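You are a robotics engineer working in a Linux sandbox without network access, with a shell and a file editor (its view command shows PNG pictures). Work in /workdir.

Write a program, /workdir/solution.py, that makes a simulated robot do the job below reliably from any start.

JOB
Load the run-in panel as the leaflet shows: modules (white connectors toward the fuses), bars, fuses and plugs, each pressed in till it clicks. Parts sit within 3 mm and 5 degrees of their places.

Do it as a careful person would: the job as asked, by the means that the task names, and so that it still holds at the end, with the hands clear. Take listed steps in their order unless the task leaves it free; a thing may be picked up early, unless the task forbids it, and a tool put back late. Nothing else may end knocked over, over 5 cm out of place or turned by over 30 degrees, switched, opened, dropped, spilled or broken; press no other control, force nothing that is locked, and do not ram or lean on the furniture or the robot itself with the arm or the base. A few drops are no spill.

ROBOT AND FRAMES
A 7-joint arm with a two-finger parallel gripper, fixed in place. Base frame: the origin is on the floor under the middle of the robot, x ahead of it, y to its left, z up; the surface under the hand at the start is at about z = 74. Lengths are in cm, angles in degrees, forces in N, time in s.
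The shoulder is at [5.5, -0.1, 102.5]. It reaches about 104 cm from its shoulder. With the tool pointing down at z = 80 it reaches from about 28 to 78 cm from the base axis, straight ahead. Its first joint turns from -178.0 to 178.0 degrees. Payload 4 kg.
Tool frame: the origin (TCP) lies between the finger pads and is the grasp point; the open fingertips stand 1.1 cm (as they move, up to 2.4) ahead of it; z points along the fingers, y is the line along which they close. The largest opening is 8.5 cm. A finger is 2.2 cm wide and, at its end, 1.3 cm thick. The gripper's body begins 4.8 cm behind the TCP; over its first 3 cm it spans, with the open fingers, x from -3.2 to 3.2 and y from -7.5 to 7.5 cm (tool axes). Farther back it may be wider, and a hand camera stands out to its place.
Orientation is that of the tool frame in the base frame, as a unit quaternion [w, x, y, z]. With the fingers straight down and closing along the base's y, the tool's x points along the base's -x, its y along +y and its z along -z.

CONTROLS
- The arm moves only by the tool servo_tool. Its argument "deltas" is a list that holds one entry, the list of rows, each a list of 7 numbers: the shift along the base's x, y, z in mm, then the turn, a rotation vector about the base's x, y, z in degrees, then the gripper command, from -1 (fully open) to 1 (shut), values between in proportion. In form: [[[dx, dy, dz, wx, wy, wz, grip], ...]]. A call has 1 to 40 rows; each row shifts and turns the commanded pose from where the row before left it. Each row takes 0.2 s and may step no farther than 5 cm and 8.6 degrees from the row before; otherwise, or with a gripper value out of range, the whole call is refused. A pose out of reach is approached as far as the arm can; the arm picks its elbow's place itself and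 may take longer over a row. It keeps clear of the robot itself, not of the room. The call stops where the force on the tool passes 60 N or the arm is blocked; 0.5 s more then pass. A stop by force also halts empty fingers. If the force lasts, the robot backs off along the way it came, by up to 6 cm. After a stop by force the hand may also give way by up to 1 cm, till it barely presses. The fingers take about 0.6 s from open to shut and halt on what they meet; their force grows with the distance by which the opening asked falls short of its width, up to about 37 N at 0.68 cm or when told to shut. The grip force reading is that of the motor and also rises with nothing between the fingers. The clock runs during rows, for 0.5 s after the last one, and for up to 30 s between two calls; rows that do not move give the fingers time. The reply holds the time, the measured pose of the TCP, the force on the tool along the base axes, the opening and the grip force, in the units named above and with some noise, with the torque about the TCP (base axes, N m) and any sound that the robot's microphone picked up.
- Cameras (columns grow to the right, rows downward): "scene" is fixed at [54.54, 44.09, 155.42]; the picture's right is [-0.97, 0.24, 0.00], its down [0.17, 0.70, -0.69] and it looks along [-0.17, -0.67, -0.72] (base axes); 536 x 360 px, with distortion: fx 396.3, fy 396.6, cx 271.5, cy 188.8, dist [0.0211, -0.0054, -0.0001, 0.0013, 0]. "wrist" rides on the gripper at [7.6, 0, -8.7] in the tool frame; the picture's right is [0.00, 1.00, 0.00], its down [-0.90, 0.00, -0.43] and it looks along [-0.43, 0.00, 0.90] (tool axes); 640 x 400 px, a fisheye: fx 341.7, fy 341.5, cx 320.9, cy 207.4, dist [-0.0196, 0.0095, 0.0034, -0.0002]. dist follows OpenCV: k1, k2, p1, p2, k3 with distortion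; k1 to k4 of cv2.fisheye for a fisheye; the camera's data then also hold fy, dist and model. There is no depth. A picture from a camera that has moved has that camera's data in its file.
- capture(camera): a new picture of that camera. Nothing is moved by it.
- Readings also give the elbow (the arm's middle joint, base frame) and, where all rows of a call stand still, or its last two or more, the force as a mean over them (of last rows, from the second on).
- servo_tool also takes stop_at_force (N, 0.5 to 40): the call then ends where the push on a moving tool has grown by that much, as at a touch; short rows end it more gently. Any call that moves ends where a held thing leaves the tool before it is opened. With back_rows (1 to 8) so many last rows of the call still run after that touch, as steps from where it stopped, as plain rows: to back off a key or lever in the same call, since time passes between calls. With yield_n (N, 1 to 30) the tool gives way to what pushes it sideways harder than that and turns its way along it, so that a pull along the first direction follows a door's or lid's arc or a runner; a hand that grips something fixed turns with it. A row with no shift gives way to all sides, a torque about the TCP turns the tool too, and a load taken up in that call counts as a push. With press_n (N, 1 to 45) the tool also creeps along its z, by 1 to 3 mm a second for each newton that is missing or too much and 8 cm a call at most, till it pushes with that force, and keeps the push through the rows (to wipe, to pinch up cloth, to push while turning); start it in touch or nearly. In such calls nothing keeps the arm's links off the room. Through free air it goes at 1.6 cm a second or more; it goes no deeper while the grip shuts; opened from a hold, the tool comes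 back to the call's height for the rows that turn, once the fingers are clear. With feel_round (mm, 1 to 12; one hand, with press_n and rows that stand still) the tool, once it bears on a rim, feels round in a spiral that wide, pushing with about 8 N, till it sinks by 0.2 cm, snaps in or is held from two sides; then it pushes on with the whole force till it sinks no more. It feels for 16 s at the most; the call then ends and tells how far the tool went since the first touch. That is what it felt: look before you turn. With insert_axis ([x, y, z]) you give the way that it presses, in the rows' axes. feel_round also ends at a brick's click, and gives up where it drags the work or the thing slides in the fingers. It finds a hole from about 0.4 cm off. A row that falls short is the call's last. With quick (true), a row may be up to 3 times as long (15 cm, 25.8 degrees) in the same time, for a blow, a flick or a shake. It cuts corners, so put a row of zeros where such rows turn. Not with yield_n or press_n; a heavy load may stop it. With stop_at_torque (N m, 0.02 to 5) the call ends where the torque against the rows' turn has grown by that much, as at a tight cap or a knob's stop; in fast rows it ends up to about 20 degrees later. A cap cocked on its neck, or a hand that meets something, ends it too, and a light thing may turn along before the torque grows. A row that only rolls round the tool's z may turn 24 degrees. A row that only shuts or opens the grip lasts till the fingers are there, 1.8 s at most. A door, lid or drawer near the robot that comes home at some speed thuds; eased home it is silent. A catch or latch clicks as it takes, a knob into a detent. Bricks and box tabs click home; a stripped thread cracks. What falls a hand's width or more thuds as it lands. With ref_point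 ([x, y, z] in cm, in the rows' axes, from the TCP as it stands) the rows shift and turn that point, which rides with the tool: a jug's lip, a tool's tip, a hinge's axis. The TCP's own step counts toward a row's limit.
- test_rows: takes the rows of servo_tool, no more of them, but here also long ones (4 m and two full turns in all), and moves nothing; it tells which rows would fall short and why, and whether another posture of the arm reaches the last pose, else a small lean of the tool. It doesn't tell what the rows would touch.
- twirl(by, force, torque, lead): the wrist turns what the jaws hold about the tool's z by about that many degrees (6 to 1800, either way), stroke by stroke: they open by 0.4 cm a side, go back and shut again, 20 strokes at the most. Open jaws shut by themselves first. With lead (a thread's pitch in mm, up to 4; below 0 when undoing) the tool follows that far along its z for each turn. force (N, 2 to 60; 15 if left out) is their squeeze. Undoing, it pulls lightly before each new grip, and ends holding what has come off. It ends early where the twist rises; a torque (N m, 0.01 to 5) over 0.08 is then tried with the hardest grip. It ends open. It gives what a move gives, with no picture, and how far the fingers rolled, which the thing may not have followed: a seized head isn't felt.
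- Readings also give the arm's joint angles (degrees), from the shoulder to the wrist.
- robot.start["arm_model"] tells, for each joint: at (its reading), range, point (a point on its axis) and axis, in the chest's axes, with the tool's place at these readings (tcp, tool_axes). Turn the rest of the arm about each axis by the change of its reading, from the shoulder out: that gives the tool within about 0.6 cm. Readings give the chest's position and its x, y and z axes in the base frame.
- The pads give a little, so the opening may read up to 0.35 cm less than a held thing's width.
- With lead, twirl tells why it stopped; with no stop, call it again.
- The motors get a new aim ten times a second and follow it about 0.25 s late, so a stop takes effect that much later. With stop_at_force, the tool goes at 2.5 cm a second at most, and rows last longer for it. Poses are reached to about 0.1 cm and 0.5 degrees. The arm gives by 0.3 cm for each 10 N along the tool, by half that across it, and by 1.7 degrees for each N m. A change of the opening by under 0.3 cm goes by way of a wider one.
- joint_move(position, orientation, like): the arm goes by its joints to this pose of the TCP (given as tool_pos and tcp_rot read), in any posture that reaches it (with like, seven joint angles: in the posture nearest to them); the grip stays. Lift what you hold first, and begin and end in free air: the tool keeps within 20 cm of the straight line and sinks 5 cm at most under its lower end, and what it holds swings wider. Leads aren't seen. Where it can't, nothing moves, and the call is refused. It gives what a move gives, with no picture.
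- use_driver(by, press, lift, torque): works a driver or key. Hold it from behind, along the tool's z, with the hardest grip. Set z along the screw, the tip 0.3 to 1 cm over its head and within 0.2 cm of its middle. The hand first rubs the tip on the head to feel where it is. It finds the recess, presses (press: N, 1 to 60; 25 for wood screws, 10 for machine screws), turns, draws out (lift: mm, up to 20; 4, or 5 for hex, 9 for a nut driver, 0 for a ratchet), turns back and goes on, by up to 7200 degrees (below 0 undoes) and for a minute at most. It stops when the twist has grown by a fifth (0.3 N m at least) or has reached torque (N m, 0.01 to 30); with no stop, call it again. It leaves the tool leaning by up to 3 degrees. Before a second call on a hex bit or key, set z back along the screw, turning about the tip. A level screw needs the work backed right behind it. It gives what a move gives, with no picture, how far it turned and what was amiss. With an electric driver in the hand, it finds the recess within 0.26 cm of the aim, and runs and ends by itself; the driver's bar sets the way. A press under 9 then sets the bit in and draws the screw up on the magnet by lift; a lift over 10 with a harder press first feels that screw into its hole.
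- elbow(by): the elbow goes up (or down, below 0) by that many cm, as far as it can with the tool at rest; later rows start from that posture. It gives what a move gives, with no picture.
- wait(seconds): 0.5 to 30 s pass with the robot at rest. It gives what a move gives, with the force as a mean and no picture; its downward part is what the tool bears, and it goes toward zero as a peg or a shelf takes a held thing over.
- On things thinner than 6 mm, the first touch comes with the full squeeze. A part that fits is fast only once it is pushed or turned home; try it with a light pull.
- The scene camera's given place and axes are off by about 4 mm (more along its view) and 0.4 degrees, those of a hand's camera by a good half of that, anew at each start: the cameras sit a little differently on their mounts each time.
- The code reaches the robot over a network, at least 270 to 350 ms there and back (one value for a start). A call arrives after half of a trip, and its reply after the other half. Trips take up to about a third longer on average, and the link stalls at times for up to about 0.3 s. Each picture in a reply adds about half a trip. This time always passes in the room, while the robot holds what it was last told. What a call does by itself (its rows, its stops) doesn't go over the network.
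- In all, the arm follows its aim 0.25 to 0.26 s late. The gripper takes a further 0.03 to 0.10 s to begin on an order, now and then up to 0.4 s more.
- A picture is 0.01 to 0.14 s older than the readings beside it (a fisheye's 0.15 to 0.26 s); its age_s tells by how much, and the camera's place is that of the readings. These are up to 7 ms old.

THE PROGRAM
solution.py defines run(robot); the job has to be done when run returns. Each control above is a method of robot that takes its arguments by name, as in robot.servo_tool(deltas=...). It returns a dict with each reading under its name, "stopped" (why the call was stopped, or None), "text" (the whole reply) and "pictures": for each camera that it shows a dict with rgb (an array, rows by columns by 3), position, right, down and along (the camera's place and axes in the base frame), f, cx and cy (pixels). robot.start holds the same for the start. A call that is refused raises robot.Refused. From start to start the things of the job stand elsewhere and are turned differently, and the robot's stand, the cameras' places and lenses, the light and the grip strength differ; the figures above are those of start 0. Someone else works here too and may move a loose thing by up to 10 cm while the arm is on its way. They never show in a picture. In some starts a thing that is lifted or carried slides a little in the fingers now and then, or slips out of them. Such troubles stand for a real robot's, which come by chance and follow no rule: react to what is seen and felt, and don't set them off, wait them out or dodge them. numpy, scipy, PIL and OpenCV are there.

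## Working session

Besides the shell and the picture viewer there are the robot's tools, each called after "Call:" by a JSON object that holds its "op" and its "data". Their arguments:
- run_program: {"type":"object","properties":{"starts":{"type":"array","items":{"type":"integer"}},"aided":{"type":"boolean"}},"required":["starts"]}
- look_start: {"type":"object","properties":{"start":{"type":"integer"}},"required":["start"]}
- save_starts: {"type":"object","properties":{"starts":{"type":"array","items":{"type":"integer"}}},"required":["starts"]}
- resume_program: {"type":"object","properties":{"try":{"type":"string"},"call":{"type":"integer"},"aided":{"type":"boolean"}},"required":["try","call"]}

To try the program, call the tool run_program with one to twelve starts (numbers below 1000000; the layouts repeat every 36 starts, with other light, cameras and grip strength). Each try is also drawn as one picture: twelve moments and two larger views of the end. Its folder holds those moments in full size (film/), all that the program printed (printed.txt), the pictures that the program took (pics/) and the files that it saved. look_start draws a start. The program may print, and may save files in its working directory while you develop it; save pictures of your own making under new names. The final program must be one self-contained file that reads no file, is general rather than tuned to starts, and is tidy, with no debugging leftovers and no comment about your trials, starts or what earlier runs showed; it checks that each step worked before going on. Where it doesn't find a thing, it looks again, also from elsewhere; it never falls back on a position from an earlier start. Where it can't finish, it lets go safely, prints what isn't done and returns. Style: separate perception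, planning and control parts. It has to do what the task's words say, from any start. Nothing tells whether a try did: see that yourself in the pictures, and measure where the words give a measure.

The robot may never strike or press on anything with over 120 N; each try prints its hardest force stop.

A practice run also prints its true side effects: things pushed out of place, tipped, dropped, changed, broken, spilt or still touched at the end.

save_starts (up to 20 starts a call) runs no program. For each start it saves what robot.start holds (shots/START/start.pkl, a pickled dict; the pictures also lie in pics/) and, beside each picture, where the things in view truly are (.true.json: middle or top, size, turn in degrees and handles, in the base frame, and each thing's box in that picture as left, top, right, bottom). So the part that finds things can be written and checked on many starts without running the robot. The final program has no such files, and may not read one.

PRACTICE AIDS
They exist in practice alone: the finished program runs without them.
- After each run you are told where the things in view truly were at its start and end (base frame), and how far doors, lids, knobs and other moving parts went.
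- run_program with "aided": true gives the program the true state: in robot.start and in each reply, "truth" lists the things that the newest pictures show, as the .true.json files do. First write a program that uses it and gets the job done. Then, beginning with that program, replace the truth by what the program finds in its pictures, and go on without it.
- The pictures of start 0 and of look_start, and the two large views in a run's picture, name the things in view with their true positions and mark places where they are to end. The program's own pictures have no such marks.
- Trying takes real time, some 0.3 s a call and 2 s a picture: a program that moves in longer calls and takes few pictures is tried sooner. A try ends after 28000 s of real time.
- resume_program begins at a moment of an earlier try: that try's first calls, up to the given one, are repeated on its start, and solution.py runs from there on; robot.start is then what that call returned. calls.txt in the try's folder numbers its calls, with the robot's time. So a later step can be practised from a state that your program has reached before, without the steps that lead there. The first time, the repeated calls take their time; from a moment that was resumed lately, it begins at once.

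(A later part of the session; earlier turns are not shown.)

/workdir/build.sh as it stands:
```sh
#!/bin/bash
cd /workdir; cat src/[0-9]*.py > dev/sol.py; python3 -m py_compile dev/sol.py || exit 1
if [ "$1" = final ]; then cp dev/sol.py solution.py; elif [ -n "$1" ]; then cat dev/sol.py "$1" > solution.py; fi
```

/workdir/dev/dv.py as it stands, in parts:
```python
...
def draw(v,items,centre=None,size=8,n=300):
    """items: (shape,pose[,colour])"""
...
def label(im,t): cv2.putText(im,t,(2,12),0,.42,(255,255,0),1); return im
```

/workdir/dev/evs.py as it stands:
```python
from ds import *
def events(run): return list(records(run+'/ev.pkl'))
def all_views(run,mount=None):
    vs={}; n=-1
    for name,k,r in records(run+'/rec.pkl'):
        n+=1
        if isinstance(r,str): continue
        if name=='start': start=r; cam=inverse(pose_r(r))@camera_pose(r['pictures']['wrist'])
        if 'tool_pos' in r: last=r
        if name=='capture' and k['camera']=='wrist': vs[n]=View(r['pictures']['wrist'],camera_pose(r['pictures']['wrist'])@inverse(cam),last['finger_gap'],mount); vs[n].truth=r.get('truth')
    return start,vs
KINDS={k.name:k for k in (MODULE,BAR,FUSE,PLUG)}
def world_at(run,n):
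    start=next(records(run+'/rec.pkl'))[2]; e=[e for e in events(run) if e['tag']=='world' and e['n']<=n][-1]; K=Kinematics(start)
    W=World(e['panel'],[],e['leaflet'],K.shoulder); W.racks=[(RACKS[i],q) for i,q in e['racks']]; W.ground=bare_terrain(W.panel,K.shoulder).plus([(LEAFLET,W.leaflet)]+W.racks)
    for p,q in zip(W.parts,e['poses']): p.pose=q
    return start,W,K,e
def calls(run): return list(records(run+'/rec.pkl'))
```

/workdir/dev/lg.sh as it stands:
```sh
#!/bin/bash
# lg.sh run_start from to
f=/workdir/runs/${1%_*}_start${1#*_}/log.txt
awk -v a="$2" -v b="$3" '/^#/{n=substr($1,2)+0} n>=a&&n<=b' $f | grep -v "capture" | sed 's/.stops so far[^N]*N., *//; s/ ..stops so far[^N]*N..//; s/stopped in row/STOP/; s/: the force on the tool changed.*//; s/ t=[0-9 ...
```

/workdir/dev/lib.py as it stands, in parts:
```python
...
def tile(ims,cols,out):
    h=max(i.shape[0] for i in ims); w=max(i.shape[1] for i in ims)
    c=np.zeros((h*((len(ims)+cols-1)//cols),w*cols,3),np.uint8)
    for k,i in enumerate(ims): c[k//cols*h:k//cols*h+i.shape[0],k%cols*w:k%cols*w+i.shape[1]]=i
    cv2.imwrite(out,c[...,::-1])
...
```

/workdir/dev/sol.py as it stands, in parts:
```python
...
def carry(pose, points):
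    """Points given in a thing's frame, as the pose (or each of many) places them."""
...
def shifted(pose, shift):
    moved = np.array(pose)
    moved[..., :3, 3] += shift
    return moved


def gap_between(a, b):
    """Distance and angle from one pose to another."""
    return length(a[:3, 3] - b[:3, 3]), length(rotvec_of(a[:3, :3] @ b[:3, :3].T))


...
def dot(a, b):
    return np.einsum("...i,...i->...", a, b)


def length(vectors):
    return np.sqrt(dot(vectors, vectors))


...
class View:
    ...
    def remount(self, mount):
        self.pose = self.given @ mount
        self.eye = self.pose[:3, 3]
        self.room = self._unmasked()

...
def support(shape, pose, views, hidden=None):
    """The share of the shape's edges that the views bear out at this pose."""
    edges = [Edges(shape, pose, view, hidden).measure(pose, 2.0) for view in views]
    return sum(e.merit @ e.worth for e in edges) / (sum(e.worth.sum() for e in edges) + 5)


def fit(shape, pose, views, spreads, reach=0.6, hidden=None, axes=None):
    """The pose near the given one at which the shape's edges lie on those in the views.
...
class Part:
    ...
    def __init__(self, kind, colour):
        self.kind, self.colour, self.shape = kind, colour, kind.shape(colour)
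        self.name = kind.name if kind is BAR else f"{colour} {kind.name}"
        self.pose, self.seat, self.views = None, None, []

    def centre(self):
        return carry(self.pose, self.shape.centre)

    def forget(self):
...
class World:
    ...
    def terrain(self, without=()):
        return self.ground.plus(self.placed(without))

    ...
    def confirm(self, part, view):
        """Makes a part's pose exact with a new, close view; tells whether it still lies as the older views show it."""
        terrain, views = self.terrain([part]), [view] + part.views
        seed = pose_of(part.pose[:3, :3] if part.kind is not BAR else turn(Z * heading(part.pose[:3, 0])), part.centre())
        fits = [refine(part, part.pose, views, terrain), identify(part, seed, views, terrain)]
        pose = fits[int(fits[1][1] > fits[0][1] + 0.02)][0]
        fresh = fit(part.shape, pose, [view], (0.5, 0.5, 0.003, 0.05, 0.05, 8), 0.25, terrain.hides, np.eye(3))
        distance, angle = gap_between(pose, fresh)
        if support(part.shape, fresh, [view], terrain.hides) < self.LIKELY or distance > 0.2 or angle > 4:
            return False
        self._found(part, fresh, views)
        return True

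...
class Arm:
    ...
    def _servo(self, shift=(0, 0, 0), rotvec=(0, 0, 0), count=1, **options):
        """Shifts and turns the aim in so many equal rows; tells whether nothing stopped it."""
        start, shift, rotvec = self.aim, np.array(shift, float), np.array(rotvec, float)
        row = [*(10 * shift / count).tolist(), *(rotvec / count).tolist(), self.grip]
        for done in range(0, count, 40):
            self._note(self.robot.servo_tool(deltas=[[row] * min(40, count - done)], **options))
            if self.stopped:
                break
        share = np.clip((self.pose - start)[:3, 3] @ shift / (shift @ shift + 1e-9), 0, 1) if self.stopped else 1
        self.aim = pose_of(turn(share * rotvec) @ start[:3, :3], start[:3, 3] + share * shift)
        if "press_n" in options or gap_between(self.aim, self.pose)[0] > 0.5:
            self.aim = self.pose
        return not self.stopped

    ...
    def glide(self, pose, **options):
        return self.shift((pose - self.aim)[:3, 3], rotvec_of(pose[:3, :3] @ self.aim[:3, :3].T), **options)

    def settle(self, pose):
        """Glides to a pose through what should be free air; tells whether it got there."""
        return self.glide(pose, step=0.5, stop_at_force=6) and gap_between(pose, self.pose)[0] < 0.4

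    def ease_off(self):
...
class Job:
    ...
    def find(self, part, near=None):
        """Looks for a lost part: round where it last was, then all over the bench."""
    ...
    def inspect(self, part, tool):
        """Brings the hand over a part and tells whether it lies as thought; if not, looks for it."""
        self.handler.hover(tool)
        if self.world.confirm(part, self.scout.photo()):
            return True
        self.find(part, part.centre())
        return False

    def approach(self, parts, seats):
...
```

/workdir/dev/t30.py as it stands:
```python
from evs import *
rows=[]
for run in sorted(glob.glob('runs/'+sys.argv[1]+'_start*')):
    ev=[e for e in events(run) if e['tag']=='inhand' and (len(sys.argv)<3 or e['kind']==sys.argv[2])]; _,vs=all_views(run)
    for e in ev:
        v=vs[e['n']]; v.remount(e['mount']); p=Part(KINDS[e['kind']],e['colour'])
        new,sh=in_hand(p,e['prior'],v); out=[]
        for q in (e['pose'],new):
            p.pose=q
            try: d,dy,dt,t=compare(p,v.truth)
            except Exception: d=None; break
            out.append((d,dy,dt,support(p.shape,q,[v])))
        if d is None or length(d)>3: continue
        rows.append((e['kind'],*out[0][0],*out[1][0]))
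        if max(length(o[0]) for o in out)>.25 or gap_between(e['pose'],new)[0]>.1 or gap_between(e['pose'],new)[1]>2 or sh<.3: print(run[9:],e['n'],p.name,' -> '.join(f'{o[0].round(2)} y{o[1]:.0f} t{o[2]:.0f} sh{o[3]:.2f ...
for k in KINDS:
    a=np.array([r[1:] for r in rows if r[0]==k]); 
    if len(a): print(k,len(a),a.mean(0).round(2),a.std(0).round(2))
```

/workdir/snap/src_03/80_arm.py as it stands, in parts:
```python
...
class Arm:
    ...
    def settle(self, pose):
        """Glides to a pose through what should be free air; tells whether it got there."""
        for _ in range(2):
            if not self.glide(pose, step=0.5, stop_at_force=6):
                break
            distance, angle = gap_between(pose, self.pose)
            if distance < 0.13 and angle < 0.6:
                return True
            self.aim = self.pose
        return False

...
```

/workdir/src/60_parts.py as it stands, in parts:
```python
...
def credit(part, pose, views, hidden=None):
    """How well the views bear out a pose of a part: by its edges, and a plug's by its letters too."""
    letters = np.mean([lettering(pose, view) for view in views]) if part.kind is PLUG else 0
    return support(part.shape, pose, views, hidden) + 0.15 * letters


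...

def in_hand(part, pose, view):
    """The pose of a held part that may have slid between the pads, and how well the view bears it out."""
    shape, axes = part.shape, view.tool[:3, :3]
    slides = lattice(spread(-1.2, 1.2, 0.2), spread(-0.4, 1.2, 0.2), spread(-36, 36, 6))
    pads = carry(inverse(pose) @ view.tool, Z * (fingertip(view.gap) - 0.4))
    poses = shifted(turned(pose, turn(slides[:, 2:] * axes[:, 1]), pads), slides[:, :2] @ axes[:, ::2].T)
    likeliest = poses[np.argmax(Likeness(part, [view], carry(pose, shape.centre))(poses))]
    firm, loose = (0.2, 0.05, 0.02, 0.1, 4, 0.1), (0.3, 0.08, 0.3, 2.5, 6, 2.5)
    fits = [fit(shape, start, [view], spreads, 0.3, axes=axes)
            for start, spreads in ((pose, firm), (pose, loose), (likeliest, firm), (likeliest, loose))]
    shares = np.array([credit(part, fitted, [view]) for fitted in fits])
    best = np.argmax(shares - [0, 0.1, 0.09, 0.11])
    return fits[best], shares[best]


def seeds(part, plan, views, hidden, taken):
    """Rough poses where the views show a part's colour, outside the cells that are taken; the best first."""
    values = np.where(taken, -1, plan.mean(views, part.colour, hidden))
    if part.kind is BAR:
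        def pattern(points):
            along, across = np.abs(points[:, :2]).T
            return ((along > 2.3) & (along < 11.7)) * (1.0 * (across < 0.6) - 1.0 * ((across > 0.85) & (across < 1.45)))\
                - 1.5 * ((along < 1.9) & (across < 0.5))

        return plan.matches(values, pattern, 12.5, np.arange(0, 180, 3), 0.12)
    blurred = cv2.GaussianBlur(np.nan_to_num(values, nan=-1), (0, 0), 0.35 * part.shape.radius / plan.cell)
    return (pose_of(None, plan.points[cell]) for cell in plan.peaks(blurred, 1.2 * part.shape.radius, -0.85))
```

```bash
cd /workdir; python3 - <<'E'
import re
p='src/60_parts.py'; s=open(p).read()
a=s.index('def in_hand'); b=s.index('def seeds')
s=s[:a]+'''def in_hand(part, pose, view):
    """The pose of a held part that may have slid down between the pads, and how well the view bears it out."""
    shape, axes = part.shape, view.tool[:3, :3]
    down = axes[:, 1] * axes[2, 1] - Z
    firm, loose = (0.2, 0.05, 0.02, 0.1, 4, 0.1), (0.3, 0.08, 0.3, 2.5, 6, 2.5)
    # Per trial: how far it has slid, how freely it is fitted, and by how much it must fit better for that.
    trials = [(0, firm, 0), (0, loose, 0.1)] + [(slide, firm, 0.05) for slide in (0.3, 0.55, 0.8, 1.05)]
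    fits = [fit(shape, shifted(pose, slide * down), [view], spreads, 0.3, axes=axes) for slide, spreads, _ in trials]
    shares = np.array([credit(part, fitted, [view]) for fitted in fits])
    sideways = np.array([(carry(fitted, shape.centre) - carry(pose, shape.centre))[:2] for fitted in fits])
    best = np.argmax(shares - [margin for _, _, margin in trials] - 0.7 * dot(sideways, sideways))
    return fits[best], shares[best]


'''+s[b:]
open(p,'w').write(s)
E
./build.sh; time OMP_NUM_THREADS=1 python3 dev/t30.py '01[23]' 2>&1 | cut -c1-190
```

```text
start1 45 green module [ 0.01 -0.18 -0.2 ] y0 t-1 sh0.44 -> [ 0.   -0.16 -0.18] y0 t-1 sh0.44 tilt 1
start1 264 red module [0.02 0.22 0.23] y0 t1 sh0.46 -> [ 0.05  0.06 -0.02] y0 t0 sh0.50 tilt 1
start1 269 red module [-0.06  0.19  0.22] y0 t-2 sh0.45 -> [-0.07  0.22  0.25] y0 t-2 sh0.44 tilt 3
start1 526 bar [-0.03  0.12  0.24] y0 t1 sh0.61 -> [-0.03  0.12  0.25] y0 t1 sh0.62 tilt 0
start17 402 yellow plug [-0.05  0.06 -0.07] y0 t-1 sh0.44 -> [-0.05  0.09 -0.07] y-0 t-0 sh0.52 tilt 2
start17 407 yellow plug [-0.02  0.08 -0.02] y-0 t-1 sh0.41 -> [-0.05  0.11 -0.02] y-0 t0 sh0.51 tilt 2
start25 362 pink fuse [ 0.04 -0.    0.11] y1 t-7 sh0.17 -> [ 0.16  0.11 -0.06] y1 t-7 sh0.23 tilt 7
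start25 444 orange fuse [ 0.05 -0.07  0.05] y1 t-4 sh0.25 -> [ 0.09  0.06 -0.01] y0 t-2 sh0.35 tilt 5
start25 607 yellow plug [ 0.04  0.01 -0.  ] y0 t-1 sh0.37 -> [0.02 0.03 0.02] y0 t-0 sh0.49 tilt 2
start25 612 yellow plug [-0.02  0.   -0.05] y0 t-3 sh0.42 -> [-0.02 -0.01 -0.03] y0 t-1 sh0.51 tilt 3
start26 38 green module [-0.1  -0.12  0.34] y0 t1 sh0.44 -> [ 0.08 -0.    0.06] y0 t-1 sh0.53 tilt 1
start26 43 green module [ 0.3   0.28 -0.44] y0 t2 sh0.51 -> [-0.21 -0.14  0.33] y0 t-2 sh0.45 tilt 3
start26 157 blue module [-0.03 -0.24 -0.12] y0 t1 sh0.58 -> [-0.02 -0.23 -0.1 ] y0 t1 sh0.58 tilt 0
start27 97 green module [-0.06 -0.23 -0.17] y-0 t-0 sh0.37 -> [-0.06 -0.21 -0.16] y-0 t-1 sh0.37 tilt 1
start27 103 green module [ 0.02 -0.32 -0.31] y0 t0 sh0.38 -> [ 0.02 -0.32 -0.3 ] y0 t0 sh0.38 tilt 1
start27 126 green module [-0.03 -0.19 -0.17] y-0 t1 sh0.37 -> [-0.03 -0.19 -0.17] y-0 t1 sh0.37 tilt 0
start27 148 green module [ 0.01 -0.22 -0.26] y-0 t0 sh0.43 -> [ 0.01 -0.16 -0.22] y-0 t1 sh0.44 tilt 0
start27 167 blue module [-0.05 -0.18 -0.18] y0 t1 sh0.51 -> [-0.04 -0.16 -0.15] y0 t2 sh0.50 tilt 0
start27 208 blue module [-0.    0.16 -0.21] y-0 t1 sh0.46 -> [-0.    0.16 -0.21] y-0 t1 sh0.46 tilt 0
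start27 228 red module [ 0.03 -0.17 -0.22] y-0 t2 sh0.48 -> [ 0.03 -0.15 -0.2 ] y-0 t2 sh0.47 tilt 0
start27 248 red module [ 0.01  0.22 -0.19] y-0 t1 sh0.46 -> [ 0.01  0.21 -0.18] y-0 t0 sh0.46 tilt 0
start27 253 red module [ 0.01  0.23 -0.2 ] y-0 t-1 sh0.48 -> [ 0.01  0.21 -0.18] y-0 t-1 sh0.48 tilt 1
start27 279 red module [-0.05  0.22 -0.17] y-0 t-1 sh0.45 -> [-0.05  0.22 -0.17] y-0 t-1 sh0.45 tilt 1
start27 319 bar [-0.03  0.24 -0.17] y-0 t-1 sh0.58 -> [-0.03  0.24 -0.18] y-0 t-1 sh0.58 tilt 1
start27 324 bar [-0.05  0.26 -0.13] y0 t0 sh0.61 -> [-0.05  0.27 -0.14] y0 t0 sh0.60 tilt 0
start4 336 pink fuse [-0.06  0.06  0.12] y75 t2 sh0.43 -> [-0.07  0.06  0.14] y75 t4 sh0.45 tilt 89
start4 430 purple fuse [-0.2  -0.15 -0.1 ] y88 t1 sh0.43 -> [-0.2  -0.15 -0.1 ] y88 t1 sh0.43 tilt 90
start4 580 yellow plug [-0.04 -0.05 -0.04] y-0 t1 sh0.45 -> [-0.04 -0.1  -0.05] y-0 t-1 sh0.52 tilt 1
start4 585 yellow plug [-0.03 -0.12  0.02] y-0 t-2 sh0.44 -> [-0.01 -0.17  0.01] y-0 t-0 sh0.51 tilt 2
start7 92 green module [-0.04 -0.02 -0.01] y37 t0 sh0.29 -> [-0.04 -0.02 -0.01] y37 t0 sh0.28 tilt 89
start30 419 orange fuse [-0.58  0.28 -0.95] y-8 t0 sh0.65 -> [-0.03 -0.01  0.02] y-7 t-0 sh0.53 tilt 90
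start30 557 yellow plug [ 0.17  0.19 -0.55] y-0 t33 sh0.24 -> [-0.07 -0.01  0.01] y0 t0 sh0.54 tilt 2
start30 592 yellow plug [-0.   -0.1  -0.06] y1 t2 sh0.41 -> [-0.01 -0.13 -0.06] y1 t-0 sh0.49 tilt 1
start31 462 yellow plug [-0.08  0.12  0.02] y0 t3 sh0.48 -> [-0.09  0.08  0.02] y0 t-1 sh0.49 tilt 1
start32 424 purple fuse [ 0.16 -0.03 -0.26] y2 t6 sh0.61 -> [ 0.16 -0.03 -0.26] y2 t6 sh0.61 tilt 84
start32 493 yellow plug [-0.04  0.11  0.01] y-0 t1 sh0.41 -> [-0.04  0.08  0.01] y-0 t-1 sh0.49 tilt 1
start33 291 red module [-0.03  0.02  0.17] y0 t1 sh0.47 -> [ 0.07  0.14 -0.14] y0 t-1 sh0.52 tilt 3
start33 595 yellow plug [ 0.02 -0.06  0.04] y0 t2 sh0.42 -> [ 0.03 -0.03  0.04] y0 t-1 sh0.51 tilt 1
start34 438 yellow plug [-0.03  0.07 -0.08] y-1 t-0 sh0.45 -> [ 0.01  0.07 -0.08] y-1 t-0 sh0.51 tilt 2
start7 610 white plug [ 0.03  0.04 -0.59] y1 t-176 sh0.39 -> [ 0.04  0.04 -0.59] y1 t-177 sh0.42 tilt 179
start7 815 white plug [ 0.03  0.05 -0.55] y-1 t-178 sh0.34 -> [ 0.01  0.03 -0.55] y-1 t-176 sh0.40 tilt 180
module 180 [-0.    0.   -0.01 -0.   -0.   -0.01] [0.06 0.1  0.09 0.05 0.09 0.08]
bar 47 [ 0.    0.03 -0.    0.01  0.03 -0.  ] [0.05 0.09 0.08 0.05 0.09 0.08]
fuse 88 [-0.01  0.   -0.   -0.01  0.    0.01] [0.09 0.06 0.13 0.07 0.06 0.08]
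plug 19 [ 0.01  0.02 -0.12  0.    0.01 -0.09] [0.06 0.08 0.2  0.05 0.08 0.17]
real	1m36.899s
user	1m34.074s
sys	0m1.520s
```

```bash
cd /workdir; cat dev/t11.py; cat dev/ds.py | head -70; for r in 013_7 013_30 013_35; do n=$(grep -n "press_n" runs/${r%_*}_start${r#*_}/log.txt | grep -v feel | cut -c1-260); echo "$r $n"; done
```

```text
from t12 import *
for s in map(int,sys.argv[1:]):
    st,W,vs,tr=world(s); seats=read_labels(W.panel,vs); P=Planner(W,Kinematics(st)); t=time.time(); o=f'{s}:'
    for kind,cols in STEPS:
        for col in cols:
            for k in range(4):
                parts=[p for p in W.parts if p.kind is kind and p.colour==col and p.seat is None]
                free=[x for x in seats if x.kind is kind and x.colour==col and not any(p.seat is x for p in W.parts)]
                m=P.next_move(parts,free)
                if m is None:
                    o+=f' {col[:2]}:NONE'; p=parts[0]
                    if os.environ.get('WHY'): o+=f'\n  at {carry(inverse(W.panel),p.centre()).round(1)} up {p.pose[2,:3].round(2)}'+why(P,p,p.pose,W.terrain([p]))+f'\n  seat {carry(inverse(W.panel),free[0].pose[:3,3]).round(1)}'+why(P,p,free[0].pose,W.terrain([p]))+'\n'
                if m is None: parts[0].seat=free[0]; parts[0].pose=free[0].pose; break
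                l=[angle_between((q@m.grasp)[:3,2],-Z) for q in (m.part.pose,m.goal)]
                if m.cost>2 or not m.seat or kind is FUSE: o+=f' {col[:2]}{"" if m.seat else "*"}:{m.cost:.1f}/w{m.width:.1f}/{l[0]:.0f},{l[1]:.0f}'
                m.part.pose=m.goal; m.part.seat=m.seat
                if m.seat: break
    print(o,f'{time.time()-t:.0f}s',flush=True)
from dv import *
from rec import records
import os
def pose_r(r):
    w,x,y,z=r['tcp_rot']; return pose_of(Rotation.from_quat([x,y,z,w]).as_matrix(),r['tool_pos'])
def views_of(run,mount=None):
    vs=[]; truth={}
    for n,k,r in records(run+'/rec.pkl'):
        if isinstance(r,str): continue
        if n=='start': start=r
        if 'tool_pos' in r: last=r
        if n=='capture' and k['camera']=='wrist': vs.append(View(r['pictures']['wrist'],pose_r(last),last['finger_gap'],mount))
        for t in r.get('truth') or []: truth[(t['name'],tuple(t['centre']))]=t
    return start,vs,list(truth.values())
SURV={int(d.split('start')[1]):d for d in sorted(glob.glob('/workdir/runs/00[7-9]_start*'))}
def data(s):
    run=SURV[s]; c=run+'/cal.pkl'
    start,vs,truth=views_of(run)
    if not os.path.exists(c):
        P=find_panel(vs[:4],Plan(pose_of(None,Z*75.42),(0,80),(-70,60),.4),np.r_[225,270]); P,M=calibrate(P,vs); pickle.dump((P,M),open(c,'wb'))
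    P,M=pickle.load(open(c,'rb'))
    for v in vs: v.remount(M)
    if not truth: truth=json.load(open(f'/workdir/shots/{s}/pics/000_scene.true.json'))['things']
    return start,P,vs,truth
NAME={'plug-in module':'module','hold-down bar':'bar','fuse':'fuse','supply link':'plug','loopback plug':'plug'}
def world(s,parts=True):
    st,P,vs,tr=data(s); f=SURV[s]+'/fix.pkl'
    if not os.path.exists(f):
        B=shifted(P,-Z*1.4); pickle.dump(([(RACKS.index(a),b) for a,b in find_racks(B,vs)],find_leaflet(B,vs+[View(st['pictures']['scene'])])),open(f,'wb'))
    R,L=pickle.load(open(f,'rb')); K=Kinematics(st)
    W=World(P,read_labels(P,vs[:4]),L,K.shoulder); W.racks=[(RACKS[i],p) for i,p in R]; W.ground=bare_terrain(P,K.shoulder).plus([(LEAFLET,L)]+W.racks)
    if parts:
        for p,q in zip(W.parts,pickle.load(open(SURV[s]+'/parts.pkl','rb'))): p.pose=q
    return st,W,vs,tr
def compare(p,tr):
    c=p.centre(); ts=[t for t in tr if NAME.get(t['name'])==p.kind.name]
    t=min(ts,key=lambda t:np.linalg.norm(t['centre']-c)); d=c-t['centre']; tilt=angle_between(p.pose[:3,2],Z)
    m=360 if p.kind is MODULE else 180
    dy=(heading(p.pose[:3,0])-t['yaw']+m/2)%m-m/2 if t['tilt']<50 else (heading(p.pose[:3,1])-90-t['yaw']+90)%180-90
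    return d,dy,tilt-t['tilt'],t
013_7 663:#530 servo [-22.5, -39.0, 0.0] {'press_n': 4, 'insert_axis': [0, 0, -1]} t=1244.6 p=[22.33, -61.9, 76.38] F=[0.3, 1.1, 2.6] gap=0.0  
013_30 574:#464 servo [31.8, -31.8, 0.0] {'press_n': 4, 'insert_axis': [0, 0, -1]} t=1056.0 p=[45.99, -39.8, 77.79] F=[0.3, 0.7, -0.1] gap=0.01  ['stops so far: 1, the hardest at 60 N', 'stopped in row 7: the force on the tool passed its limit at 60 N (the readings a
013_35 592:#481 servo [39.0, 22.5, 0.0] {'press_n': 4, 'insert_axis': [0, 0, -1]} t=1092.0 p=[53.52, -16.42, 78.04] F=[-2.1, 0.0, 5.0] gap=0.0  
```

```bash
cd /workdir; dev/lg.sh 013_30 455 476 200; dev/lg.sh 013_7 522 540 200; cat > dev/t37.py <<'E'
"""pictures before/after a call range: run n1,n2.. centre on event part"""
from evs import *
ims=[]
for a in sys.argv[1:]:
    r,ns=a.split(':'); run=glob.glob(f'runs/{r.split("_")[0]}_start{r.split("_")[1]}')[0]; ev=[e for e in events(run) if e['tag']!='world' and e['n']]; _,vs=all_views(run)
    ns=list(map(int,ns.split(','))); e=[e for e in ev if e['n']<=ns[0]][-1]; c=e['pose'][:3,3]
    for n in ns:
        k=max(m for m in vs if m<=n); v=vs[k]; v.remount(e['mount']); ims.append(label(draw(v,[],c,size=float(os.environ.get('SIZE',18)),n=380),f'{r} #{k}'))
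tile(ims,4,'v/a.png')
E
```

```text
#455 joint  p=[30.8, -38.62, 85.7] F=[-0.3, 0.1, 0.6] gap=8.51 [-78, 48, 0, 86, -34, 75, -38] 
#456 joint  p=[45.53, -39.45, 85.47] F=[0.6, -0.2, -0.9] gap=8.51 [-44, 44, 2, 78, -1, 59, -60] 
#457 joint  p=[45.56, -39.39, 83.05] F=[0.4, 0.4, -0.4] gap=8.51 [-45, 46, 0, 79, 0, 56, -62] 
  CONFIRM purple fuse True [ 0.02 -0.05 -0.01] [-1.8 -0.5 -0.1] share 0.53 up [-0.73  0.   -0.69] 0.6s
  PLAN none purple fuse 0.5s
#459 joint  p=[45.42, -39.41, 83.03] F=[0.8, 0.2, -1.1] gap=8.51 [-45, 46, 0, 80, 0, 55, -14] 
#460 joint  p=[45.46, -39.45, 83.05] F=[-1.1, 0.2, 0.4] gap=8.51 [-46, 46, -1, 80, 1, 55, 32] 
#461 servo [0.0, 0.0, 0.0]  p=[45.47, -39.44, 83.01] F=[-0.1, 0.2, -0.4] gap=0.01  [
#462 servo [0.0, 0.0, -42.0] {'f': 6} p=[45.45, -39.41, 78.69] F=[0.3, -0.4, 0.0] gap=0.01  
#463 servo [0.0, 0.0, -14.0] {'f': 2} p=[45.45, -39.41, 77.78] F=[-0.9, 0.7, 0.6] gap=0.01  ['STOP 14
#464 servo [31.8, -31.8, 0.0] {'press_n': 4, 'insert_axis': [0, 0, -1]} p=[45.99, -39.8, 77.79] F=[0.3, 0.7, -0.1] gap=0.01  ['STOP 7: the force on the tool passed its limit at 60 N (the readings are 
#465 servo [0.0, 0.0, 50.0]  p=[45.91, -39.88, 82.72] F=[0.0, -0.1, -1.1] gap=0.01 
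#466 servo [0.0, 0.0, 0.0]  p=[45.93, -39.89, 82.73] F=[0.9, -0.3, -0.5] gap=8.53  [
#467 joint  p=[47.19, -36.93, 88.48] F=[-0.1, 0.8, 0.9] gap=8.53 [-40, 31, -1, 102, 10, 27, 46]
#469 joint  p=[39.3, -43.98, 89.07] F=[-0.5, -0.4, 0.4] gap=8.53 [-91, 44, -22, 98, -48, 45, 98]
#470 joint  p=[39.31, -43.91, 86.53] F=[-0.2, -0.9, -0.7] gap=8.53 [-91, 47, -22, 98, -50, 43, 102]
  SEARCH 1s [('purple fuse', [6.9, 11.9, -1.2])]
  PLAN purple fuse at [ 6.9 11.9 -1.2] -> ASIDE [ 6.7 18.6 -0.6] cost 8.3 w 1.9 spare 0.65 lean [4, 8] 4.7s
#472 joint  p=[39.32, -43.9, 89.0] F=[0.4, 0.0, 0.2] gap=8.53 [-90, 44, -21, 98, -49, 46, 98]
#473 joint  p=[42.79, -40.0, 84.88] F=[0.0, 0.0, 0.7] gap=8.53 [-67, 43, -9, 88, -25, 51, 47]
#474 joint  p=[46.34, -41.08, 86.61] F=[1.1, 0.2, -0.6] gap=8.53 [-44, 42, 2, 78, -1, 55, -6]
#475 joint  p=[46.36, -41.07, 81.58] F=[0.0, 0.4, -0.5] gap=8.53 [-45, 46, 1, 81, 0, 49, -7]
  CONFIRM purple fuse True [-0.01 -0.01 -0.05] [-0.9  4.1  0.7] share 0.62 up [ 1.   -0.01  0.01] 0.9s
  PLAN purple fuse at [ 6.9 11.9 -1.2] -> ASIDE [ 6.7 18.6 -0.6] cost 8.0 w 1.9 spare 0.28 lean [1, 0] 4.9s
#522 joint  p=[22.93, -57.07, 81.94] F=[0.0, -0.1, -1.2] gap=8.51 [-70, 55, 3, 62, 3, 69, -138] 
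  CONFIRM white plug True [-0.   -0.04  0.02] [-0.2 -0.   0. ] share 0.46 up [1. 0. 0.] 0.7s
  PLAN none white plug 0.4s
  PLAN none white plug 0.5s
#524 joint  p=[24.48, -57.78, 83.03] F=[0.9, 0.2, -1.0] gap=8.51 [-71, 51, 2, 66, -2, 62, -134] 
  CONFIRM white plug True [-0.    0.01  0.  ] [0.2 0.  0. ] share 0.47 up [1. 0. 0.] 0.9s
  PLAN none white plug 0.5s
#526 joint  p=[24.54, -57.81, 83.1] F=[-0.8, -0.2, 0.7] gap=8.51 [-72, 52, 1, 66, -1, 63, -76] 
#527 servo [0.0, 0.0, 0.0]  p=[24.53, -57.83, 83.08] F=[0.1, -0.3, 0.1] gap=0.0  [
#528 servo [-0.0, 0.0, -42.0] {'f': 6} p=[24.46, -57.79, 78.91] F=[0.2, 1.1, -1.5] gap=0.0  
#529 servo [-0.0, 0.0, -14.0] {'f': 2} p=[24.51, -57.82, 77.98] F=[-0.3, 0.6, -0.1] gap=0.0  ['STOP 14
#530 servo [-22.5, -39.0, 0.0] {'press_n': 4, 'insert_axis': [0, 0, -1]} p=[22.33, -61.9, 76.38] F=[0.3, 1.1, 2.6] gap=0.0  
#531 servo [0.0, 0.0, 50.0]  p=[22.37, -61.83, 81.29] F=[0.1, 0.7, 0.2] gap=0.0  
#532 servo [0.0, 0.0, 0.0]  p=[22.37, -61.81, 81.29] F=[0.1, 0.0, -0.2] gap=8.51  [
#533 joint  p=[22.37, -61.81, 83.78] F=[0.2, -0.1, -0.7] gap=8.51 [-74, 56, 2, 56, -2, 69, -72] 
#534 joint  p=[29.87, -54.46, 91.47] F=[0.5, 0.5, -0.2] gap=8.51 [-32, 50, 22, 78, 38, 63, -102] 
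#535 joint  p=[29.91, -54.44, 86.47] F=[-0.2, -0.4, -0.4] gap=8.51 [-33, 54, 19, 79, 41, 60, -108] 
#537 joint  p=[19.87, -59.06, 88.97] F=[0.6, 0.7, 0.0] gap=8.51 [-75, 45, 3, 69, -1, 62, -94] 
  SEARCH 2s [('white plug', [34.5, 4.5, -0.6])]
  PLAN white plug at [34.5  4.5 -0.6] -> seat [18.1 -3.6  0.7] cost 5.7 w 3.1 spare 0.28 lean [38, 52] 4.5s
#539 joint  p=[22.9, -57.16, 82.13] F=[0.0, -0.3, 0.1] gap=8.51 [-90, 45, 0, 99, -67, 35, -62] 
  CONFIRM white plug True [-0.    0.08  0.03] [0.2 0.  0. ] share 0.56 up [ 1. -0.  0.] 1.0s
  PLAN white plug at [34.4  4.5 -0.6] -> seat [18.1 -3.6  0.7] cost 6.1 w 3.1 spare 0.28 lean [30, 60] 3.7s
```

```bash
cd /workdir; python3 - <<'E'
p='src/80_arm.py'; s=open(p).read()
s=s.replace('''        if "press_n" in options or gap_between(self.aim, self.pose)[0] > 0.5:
            self.aim = self.pose
''','''        # A tool that nothing pushes on is where it was told to be.
        if "press_n" in options or gap_between(self.aim, self.pose)[0] > (0.2 if length(self.force) < 2.5 else 0.5):
            self.aim = self.pose
''')
s=s.replace('''        return self.glide(pose, step=0.5, stop_at_force=6) and gap_between(pose, self.pose)[0] < 0.4
''','''        for _ in range(2):
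            if not self.glide(pose, step=0.5, stop_at_force=6) or gap_between(pose, self.pose)[0] < 0.2:
                break
        return not self.stopped and gap_between(pose, self.pose)[0] < 0.4
''')
open(p,'w').write(s)
p='src/65_world.py'; s=open(p).read()
s=s.replace('''fits[0][1] + 0.02)]''','''fits[0][1] + 0.05)]''')
s=s.replace('''        if support(part.shape, fresh, [view], terrain.hides) < self.LIKELY or distance > 0.2 or angle > 4:
            return False
''','''        share = support(part.shape, fresh, [view], terrain.hides)
        if share < self.LIKELY / part.leeway or distance > 0.2 * part.leeway or angle > 4 * part.leeway:
            return False
''')
open(p,'w').write(s)
p='src/60_parts.py'; s=open(p).read()
s=s.replace('''        self.pose, self.seat, self.views = None, None, []

''','''        self.pose, self.seat, self.views = None, None, []
        # How much worse than usual a close view of it may be; grows where glare has spoilt such a view.
        self.leeway = 1.0

''')
open(p,'w').write(s)
p='src/90_job.py'; s=open(p).read()
s=s.replace('''        self.find(part, part.centre())
        return False
''','''        place = part.centre()
        self.find(part, place)
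        unmoved = part.pose is not None and length(part.centre() - place) < 0.6
        part.leeway = 1.5 * part.leeway if unmoved else 1.0
        return False
''')
open(p,'w').write(s)
E
./build.sh; cp dev/sol.py /tmp/sol_a.py; (OMP_NUM_THREADS=1 python3 dev/t11.py $(seq 0 2 25) > /tmp/t11_a.txt 2>&1 &) ; (OMP_NUM_THREADS=1 python3 dev/t11.py $(seq 1 2 25) > /tmp/t11_b.txt 2>&1 &); sleep 5; cat src/70_reach.py | sed -n 1,110p
```

```text
# =============================================================================
# Planning: what the arm can reach, and where there is room
# =============================================================================

FAR = 500
NO_LOAD = np.zeros((0, 3))


class Kinematics:
    """The arm as a shoulder, an elbow and a wrist, whose elbow may swivel about the line between them."""

    SWIVELS = np.arange(-75.0, 76, 15)
    AMPLE = 20.0

    def __init__(self, start):
        model = start["arm_model"]
        points = np.array(model["point"] + [model["tcp"]]) + start["chest position"]
        self.shoulder = np.array([*points[0, :2], points[1, 2]])
        self.upper, self.fore, self.hand = np.linalg.norm(np.diff(points[1::2], axis=0), axis=1)
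        self.limits = np.array(model["range"])

    def forward(self, joints):
        """The tool's poses at rows of joint angles."""
        angles = joints * [1, 1, -1, 1, -1, 1, -1] + [0, 0, 0, 0, 0, 0, 180]
        upper = Rotation.from_euler("ZY", angles[:, :2], degrees=True).as_matrix()
        fore = upper @ Rotation.from_euler("ZY", angles[:, 2:4], degrees=True).as_matrix()
        tool = fore @ Rotation.from_euler("ZYZ", angles[:, 4:], degrees=True).as_matrix()
        return pose_of(tool, self.shoulder + self.upper * upper[..., 2] + self.fore * fore[..., 2]
                       + self.hand * tool[..., 2])

    def postures(self, poses):
        """Joint angles for each pose, swivel and side of the wrist, and the degrees that each has to spare."""
        wrist = (poses[:, :3, 3] - self.hand * poses[:, :3, 2] - self.shoulder)[:, None]
        cosine = ((wrist ** 2).sum(-1) - self.upper ** 2 - self.fore ** 2) / (2 * self.upper * self.fore)
        bend = np.arccos(np.clip(cosine, -1, 1))
        line = unit(wrist)
        above = unit(Z - line * line[..., 2:])
        swivel = np.radians(self.SWIVELS)[:, None]
        outward = np.cos(swivel) * above + np.sin(swivel) * np.cross(line, above)
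        rise = np.arctan2(self.fore * np.sin(bend), self.upper + self.fore * np.cos(bend))[..., None]
        upper = np.cos(rise) * line + np.sin(rise) * outward
        fore, hinge = unit(wrist - self.upper * upper), np.cross(outward, line)
        side = np.where(np.cross(Z, upper + 1e-9)[..., None, :] @ hinge[..., None] < 0, -1, 1)[..., 0, 0]
        q1, q2 = np.arctan2(side * upper[..., 1], side * upper[..., 0]), side * np.arccos(upper[..., 2])
        level = np.stack([-np.sin(q1), np.cos(q1), 0 * q1], -1)
        q3 = -np.arctan2((np.cross(level, hinge) * upper).sum(-1), (level * hinge).sum(-1))
        rest = np.stack([np.cross(hinge, fore), hinge, fore], -2) @ (poses[:, None, :3, :3] * [-1, -1, 1])
        joints = np.degrees(np.concatenate([
            np.stack([q1, q2, q3, bend + 0 * q1, -np.arctan2(flip * rest[..., 1, 2], flip * rest[..., 0, 2]),
                      flip * np.arccos(np.clip(rest[..., 2, 2], -1, 1)),
                      -np.arctan2(flip * rest[..., 2, 1], -flip * rest[..., 2, 0])], -1) for flip in (1, -1)], 1))
        slack = np.minimum(joints - self.limits[:, 0], self.limits[:, 1] - joints).min(-1)
        # An elbow or a wrist that is nearly straight can't follow a straight line.
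        return joints, np.minimum(slack, np.minimum(joints[..., 3] - 14, np.abs(joints[..., 5]) - 10))

    def nearest(self, pose, like):
        """The pose with those of its joint angles that are nearest to the given ones; None out of reach."""
        joints, slack = (each[0] for each in self.postures(pose[None]))
        best = np.argmin(np.abs(joints - like).sum(1) + 1e4 * (slack < 0))
        return (pose, joints[best]) if slack[best] >= 0 else None

    def solve(self, *path):
        """Per row of poses: joint angles for the first of the path from which the arm can follow it, and their strain.

        The strain is 0 for an easy posture, 1 close to a limit and infinite out of reach.
        """
        joints, slack = self.postures(path[0])
        for poses in path[1:]:
            later, spare = self.postures(poses)
            slack = np.where(np.abs(later - joints).max(-1) < 60, np.minimum(slack, spare), -1)
        strain = ((1 - np.minimum(slack / self.AMPLE, 1)) ** 2 + 0.3 * (np.tile(self.SWIVELS, 2) / 75) ** 2
                  + 0.3 * (joints[..., 4] / 180) ** 2)
        strain[slack < 2] = np.inf
        best = np.arange(len(joints)), strain.argmin(1)
        return joints[best], strain[best]


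class Terrain:
    """The height of whatever stands at each spot of the bench and around it."""

    CELL = 0.1
    CORNER, CELLS = np.array([-80.0, -70.0]), (1700, 1400)

    def __init__(self, bench, heights=None):
        self.bench = bench
        self.heights = np.full(self.CELLS, bench[2, 3], np.float32) if heights is None else heights.copy()
        self.widened = {0: (self.heights, 1)}

    def _cells(self, points):
        axes = self.bench[:2, :2].T / self.CELL
        origin = axes @ self.bench[:2, 3] + self.CORNER / self.CELL
        return tuple(np.clip(a * points[..., 0] + b * points[..., 1] - start, 0, count - 1).astype(np.int32)
                     for (a, b), start, count in zip(axes, origin, self.CELLS))

    def plus(self, things):
        """A terrain with these things, as (shape, pose), on it too."""
        terrain = Terrain(self.bench, self.heights)
        for shape, pose in things:
            points = carry(pose, shape.surface(0.07))
            np.maximum.at(terrain.heights, self._cells(points), points[:, 2].astype(np.float32))
        return terrain

    def walled(self, walls):
        """A terrain with these blocks, as (x0, x1, y0, y1, height) in the bench's frame, on it too."""
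        terrain = Terrain(self.bench, self.heights)
        for *spans, height in walls:
            x0, x1, y0, y1 = np.clip((np.array(spans) - self.CORNER.repeat(2)) / self.CELL, 0, 1e4).astype(int)
            part = terrain.heights[x0:x1, y0:y1]
            np.maximum(part, self.bench[2, 3] + height, out=part)
        return terrain
```

```bash
cd /workdir; sed -n 110,232p src/70_reach.py; sleep 400; cat /tmp/t11_a.txt /tmp/t11_b.txt | sed 's/\/w[0-9.]*\/[0-9]*,[0-9]*//g' | cut -c1-220
```

```text
        return terrain

    def under(self, points, margin=0.0):
        """The greatest height within a margin of each point."""
        if margin not in self.widened:
            coarse = 1 if margin < 0.75 else 4
            blocks = cv2.dilate(self.heights, np.ones((coarse, coarse), np.uint8), anchor=(0, 0))[::coarse, ::coarse]
            width = 2 * round(margin / self.CELL / coarse - 0.01) + 1
            disc = cv2.getStructuringElement(cv2.MORPH_ELLIPSE, (width, width))
            self.widened[margin] = cv2.dilate(np.ascontiguousarray(blocks), disc), coarse
        heights, coarse = self.widened[margin]
        rows, columns = self._cells(points)
        return heights.take(rows // coarse * heights.shape[1] + columns // coarse)

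    def hides(self, view, points):
        """Whether something stands between each point and a view's camera."""
        way = points[:, None] + unit(view.eye - points)[:, None] * np.geomspace(0.4, 12, 14)[:, None]
        return (way[..., 2] < self.under(way) - 0.1).any(1)

    def room(self, poses, cloud, margin):
        """Per pose: the least height of a cloud's points over everything within a margin of them."""
        batches = np.array_split(poses, 1 + len(poses) * len(cloud) // 500_000)
        placed = (carry(batch, cloud) for batch in batches)
        return np.concatenate([(points[..., 2] - self.under(points, margin)).min(-1) for points in placed])

    def clearance(self, poses, cloud):
        """Per pose: about how far a cloud stays from everything, above it or beside it, up to 2.5 cm."""
        clearance = np.full(len(poses), -np.inf)
        for margin in (2.5, 1.6, 0.8, 0.3):
            left = np.nonzero(clearance < margin)[0]
            if len(left):
                clearance[left] = np.maximum(clearance[left], np.minimum(self.room(poses[left], cloud, margin), margin))
        return clearance


def bare_terrain(panel, shoulder):
    """The bench with the panel on it, the wall behind it and the robot's own column."""
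    bench = shifted(panel, -Z * BOARD_HEIGHT)
    x, y, _ = carry(inverse(bench), shoulder)
    return Terrain(bench).plus([(PANEL, panel)]).walled([(-FAR, FAR, BENCH_Y[1], FAR, FAR),
                                                         (x - 5.5, x + 5.5, y - 5.5, y + 5.5, 35)])


def wary_terrain(terrain):
    """A terrain that leaves room for parts not yet seen, and for the leaflet wherever it stands."""
    return terrain.walled([(-FAR, FAR, -FAR, FAR, 6)]
                          + [(-28, 34, y, FAR, min(27, 1.6 * (y - 14))) for y in range(16, 34, 2)])


def hand_cloud(gap, step):
    return Shape(finger_boxes(gap) + PALM_BOXES + WRIST_BOXES, 9).surface(step)


class Router:
    """Finds places to look from, and ways for the hand through free air."""

    LEG = 70

    def __init__(self, kinematics, camera):
        self.kinematics, self.camera = kinematics, camera
        self.hand = np.vstack([hand_cloud(FULL_GAP, 2.5), Shape(finger_boxes(2), 9).surface(2.5)])

    def viewpoints(self, terrain, joints, target, distance, along=-Z, right=None):
        """Tool poses, with joint angles, whose camera looks at the target; the best first.

        The camera should look `along` a direction and have the picture's `right` near the one asked for.
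        """
        leans = np.vstack([np.zeros(3)] + [lean * turn(Z * np.arange(0, 360, 30)[:, None])[:, 0] for lean in (12, 25, 40, 55)])
        axes = (turn(leans)[:, None] @ DOWN @ turn(Z * np.arange(0, 360, 20)[:, None])).reshape(-1, 3, 3)
        poses = pose_of(axes, target - distance * axes[:, :, 2]) @ inverse(self.camera)
        postures, strain = self.kinematics.solve(poses)
        cost = 3 * strain + angle_between(axes[:, :, 2], along) / 20 + np.abs(postures - joints).max(1) / 120
        if right is not None:
            cost += angle_between(axes[:, :, 0], right) / 50
        order = np.argsort(cost)[:min(250, np.isfinite(cost).sum())]
        order = order[terrain.room(poses[order], self.hand, 3.0) > 1.5] if len(order) else order
        return [(poses[i], postures[i]) for i in order]

    def legs(self, start, end, longest):
        """The stops that part a move into legs in which no joint turns by more than so many degrees."""
        joints = np.linspace(start[1], end[1], 2 + int(np.abs(end[1] - start[1]).max() / longest))
        return list(zip(self.kinematics.forward(joints), joints))[1:-1] + [end]

    def is_clear(self, terrain, start, end, cloud):
        """Whether the hand and what it holds stay clear between two stops, on the joints' arcs and on straight lines."""
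        stops, arcs, lines = [start] + self.legs(start, end, self.LEG), [], []
        for (_, first), (_, last) in zip(stops, stops[1:]):
            arc = self.kinematics.forward(np.linspace(first, last, 4 + int(np.abs(last - first).max() / 2)))
            arcs.append(arc)
            lines.append(pose_of(arc[:, :3, :3], np.linspace(arc[0, :3, 3], arc[-1, :3, 3], len(arc))))
        arc, line = np.vstack(arcs), np.vstack(lines)
        errors = np.linspace((start[0] - arc[0])[:3, 3], (end[0] - arc[-1])[:3, 3], len(arc))
        room = np.minimum(*(terrain.clearance(shifted(poses, errors), cloud) for poses in (arc, line)))
        # Close to a stop in a tight place it is enough that it gets no tighter.
        way = np.r_[0, np.cumsum(length(np.diff(arc[:, :3, 3], axis=0)) + 15 * length(np.diff(arc[:, :3, 0], axis=0)))]
        needs = [max(room[i], 0.5) - 0.15 + 0.15 * np.maximum(np.abs(way - way[i]) - 2, 0) for i in (0, -1)]
        return (room > np.minimum(2.0, np.minimum(*needs))).all()

    def _exits(self, terrain, stop, hub, cloud):
        """Ways from a stop up and toward the hub, as their lengths and their stops."""
        yield 0, [stop]
        inward = (hub - stop[0])[:3, 3] * [1, 1, 0]
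        for up, toward in ((2.5, 0), (5, 0), (10, 0), (16, 0), (24, 0), (8, 12), (16, 15), (16, 30), (25, 25)):
            shifts = [Z * up] if not toward else [Z * 4, Z * up + unit(inward) * min(toward, length(inward))]
            stops = [self.kinematics.nearest(shifted(stop[0], shift), stop[1]) for shift in shifts]
            if None not in stops and (not toward or self.is_clear(terrain, *stops, cloud)):
                yield up + toward, [stop] + stops

    def routes(self, terrain, start, goal, load):
        """Ways from a start to a goal as lists of stops, each a pose and its joint angles; the shortest first."""
        cloud = np.vstack([self.hand, load])
        if self.is_clear(terrain, start, goal, cloud):
            yield [goal]
        outward = unit((terrain.bench[:3, 3] - self.kinematics.shoulder) * [1, 1, 0])
        hub = pose_of(DOWN @ turn(Z * (-90 - heading(outward))), self.kinematics.shoulder + 42 * outward + 3 * Z)
        pairs = itertools.product(*(self._exits(terrain, stop, hub, cloud) for stop in (start, goal)))
        pairs = sorted(pairs, key=lambda pair: pair[0][0] + pair[1][0])[1:]
        for by_hub, ((_, first), (_, last)) in itertools.product((False, True), pairs):
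            middle = first[-1:] + [self.kinematics.nearest(hub, (first[-1][1] + last[-1][1]) / 2)] * by_hub + last[-1:]
            if None not in middle and all(self.is_clear(terrain, *leg, cloud) for leg in zip(middle, middle[1:])):
                yield first[1:] + middle[1:-1] + last[::-1]


0: bl:6.0 me:2.1 pi*:7.2 pi:4.0 or*:7.2 or:4.0 pu*:7.2 pu:4.0 38s
2: bl*:2.6 bl*:8.6 re:2.0 me:3.2 pi:4.8 or:5.4 pu:5.6 37s
4: gr:2.1 gr*:6.6 re:4.2 me:4.6 pi*:7.2 pi:3.4 or:5.0 pu*:6.5 pu:3.5 30s
6: gr:3.4 re*:4.4 pi*:6.8 pi:3.4 or:5.1 pu*:7.1 pu:3.4 37s
8: gr:2.5 bl:2.1 bl:3.6 re*:4.5 pi:5.4 or*:7.2 or:4.0 pu*:10.3 pu:4.0 94s
10: gr:3.9 pi*:9.5 pi:4.0 or*:9.1 or:4.0 pu*:7.3 pu:4.0 39s
12: gr*:5.1 pi*:6.5 pi:3.5 or*:6.6 or:3.5 pu:5.4 35s
14: gr:2.1 gr*:5.8 re:2.3 pi*:8.3 pi:4.0 or:5.9 pu*:8.2 pu:4.0 wh:4.6 ye*:5.3 ye:2.2 70s
1: gr*:5.8 bl:2.3 re*:5.5 re*:4.6 pi*:10.6 pi:3.6 or:4.7 pu*:6.8 pu:3.3 43s
3: re:2.3 pi*:6.5 pi:3.4 or:4.9 pu:5.5 16s
5: gr:2.2 gr:2.9 gr*:6.9 pi*:9.8 pi:4.1 or*:11.0 or:3.7 pu*:7.2 pu:3.7 46s
7: gr:2.2 gr*:5.1 bl*:4.5 re*:6.2 pi:4.3 or:NONE pu*:6.6 pu:3.3 wh:NONE 33s
9: gr*:5.4 bl:2.5 re:2.6 re:3.3 pi:5.5 or:5.3 pu*:8.3 pu:4.0 36s
11: gr:2.7 gr:NONE pi*:7.2 pi:4.0 or:5.0 pu*:7.2 pu:4.0 36s
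13: re:3.1 pi*:8.2 pi:4.0 or*:9.1 or:4.0 pu*:7.2 pu:4.0 44s
15: re*:5.0 pi*:7.2 pi:4.0 or*:7.2 or:4.0 pu:5.0 37s
17: gr*:2.9 bl:2.2 re*:3.0 pi:NONE or:2.7 pu:5.4 25s
19: gr*:2.8 bl*:2.6 re*:3.2 pi*:8.2 pi:4.0 or:5.0 pu:5.9 34s
21: pi*:9.6 pi:4.0 or*:7.2 or:4.0 pu*:9.1 pu:4.0 29s
```

```bash
cd /workdir; sleep 150; cat /tmp/t11_a.txt /tmp/t11_b.txt | sed 's/\/w[0-9.]*\/[0-9]*,[0-9]*//g' | cut -c1-220 | grep "^1[68]\|^2[02-5]"; grep -c "PLAN none" runs/01[23]_start*/log.txt | grep -v ":0"; sed -n 1,40p dev/dv.py
```

```text
16: bl*:6.2 pi*:9.2 pi:4.0 or*:8.3 or:4.0 pu*:7.2 pu:4.0 37s
18: gr*:4.9 bl*:4.6 re*:4.9 pi*:8.5 pi:3.4 or:3.6 pu*:9.0 pu:3.5 36s
20: gr:2.2 bl*:3.1 re:2.3 pi:6.0 or:5.4 pu*:7.2 pu:3.4 25s
22: bl:3.7 re:3.8 me:2.8 pi*:9.6 pi:4.0 or*:8.6 or:4.0 pu*:9.5 pu:4.0 wh:3.2 58s
23: gr:2.4 bl:3.0 pi*:6.5 pi:3.4 or:5.3 pu*:6.9 pu:3.5 32s
25: gr:2.3 re:2.4 pi*:7.2 pi:4.0 or*:7.2 or:4.0 pu:4.8 wh:NONE 25s
runs/012_start17/log.txt:2
runs/012_start27/log.txt:26
runs/012_start7/log.txt:1
runs/013_start30/log.txt:3
runs/013_start35/log.txt:3
runs/013_start7/log.txt:6
import sys,json,glob,pickle,time; sys.path.insert(0,'/workdir/dev')
import numpy as np, cv2
from sol import *
from lib import tile
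from PIL import Image
np.set_printoptions(suppress=True,precision=3,linewidth=200)
CAM_AXES=np.array([[0,1,0],[-.9025,0,-.4307],[-.4307,0,.9025]]).T
def lv(png,gap=8.5,mount=None):
    p=json.load(open(png[:-4]+'.json')); p['rgb']=np.array(Image.open(png).convert('RGB'))
    v=View(p,None,gap,mount)
    if 'wrist' in png: v.tool=v.given@inverse(pose_of(CAM_AXES,[7.57,0,-8.72]))
    return v
def draw(v,items,centre=None,size=8,n=300):
    """items: (shape,pose[,colour])"""
    if centre is None: centre=carry(items[0][1],items[0][0].centre)
    z=unit(centre-v.eye); D=np.linalg.norm(centre-v.eye); x=unit(np.cross(v.pose[:3,1],z)); y=np.cross(z,x)
    g=(np.arange(n)+.5)/n*size-size/2
    im=lookup(v.rgb,v.project(centre+g[None,:,None]*x+g[:,None,None]*y),cv2.INTER_CUBIC).copy()
    for it in items:
        sh,pose=it[:2]; pts=carry(pose,Edges(sh,pose,v).points); d=pts-v.eye; k=D/(d@z)
        q=np.round(np.stack([d@x*k,d@y*k],1)/size*n+n/2-.5).astype(int); q=q[(q>=0).all(1)&(q<n-1).all(1)]
        for a,b in ((0,0),(0,1),(1,0)): im[q[:,1]+a,q[:,0]+b]=it[2] if len(it)>2 else (0,255,255)
    return im
def label(im,t): cv2.putText(im,t,(2,12),0,.42,(255,255,0),1); return im
```

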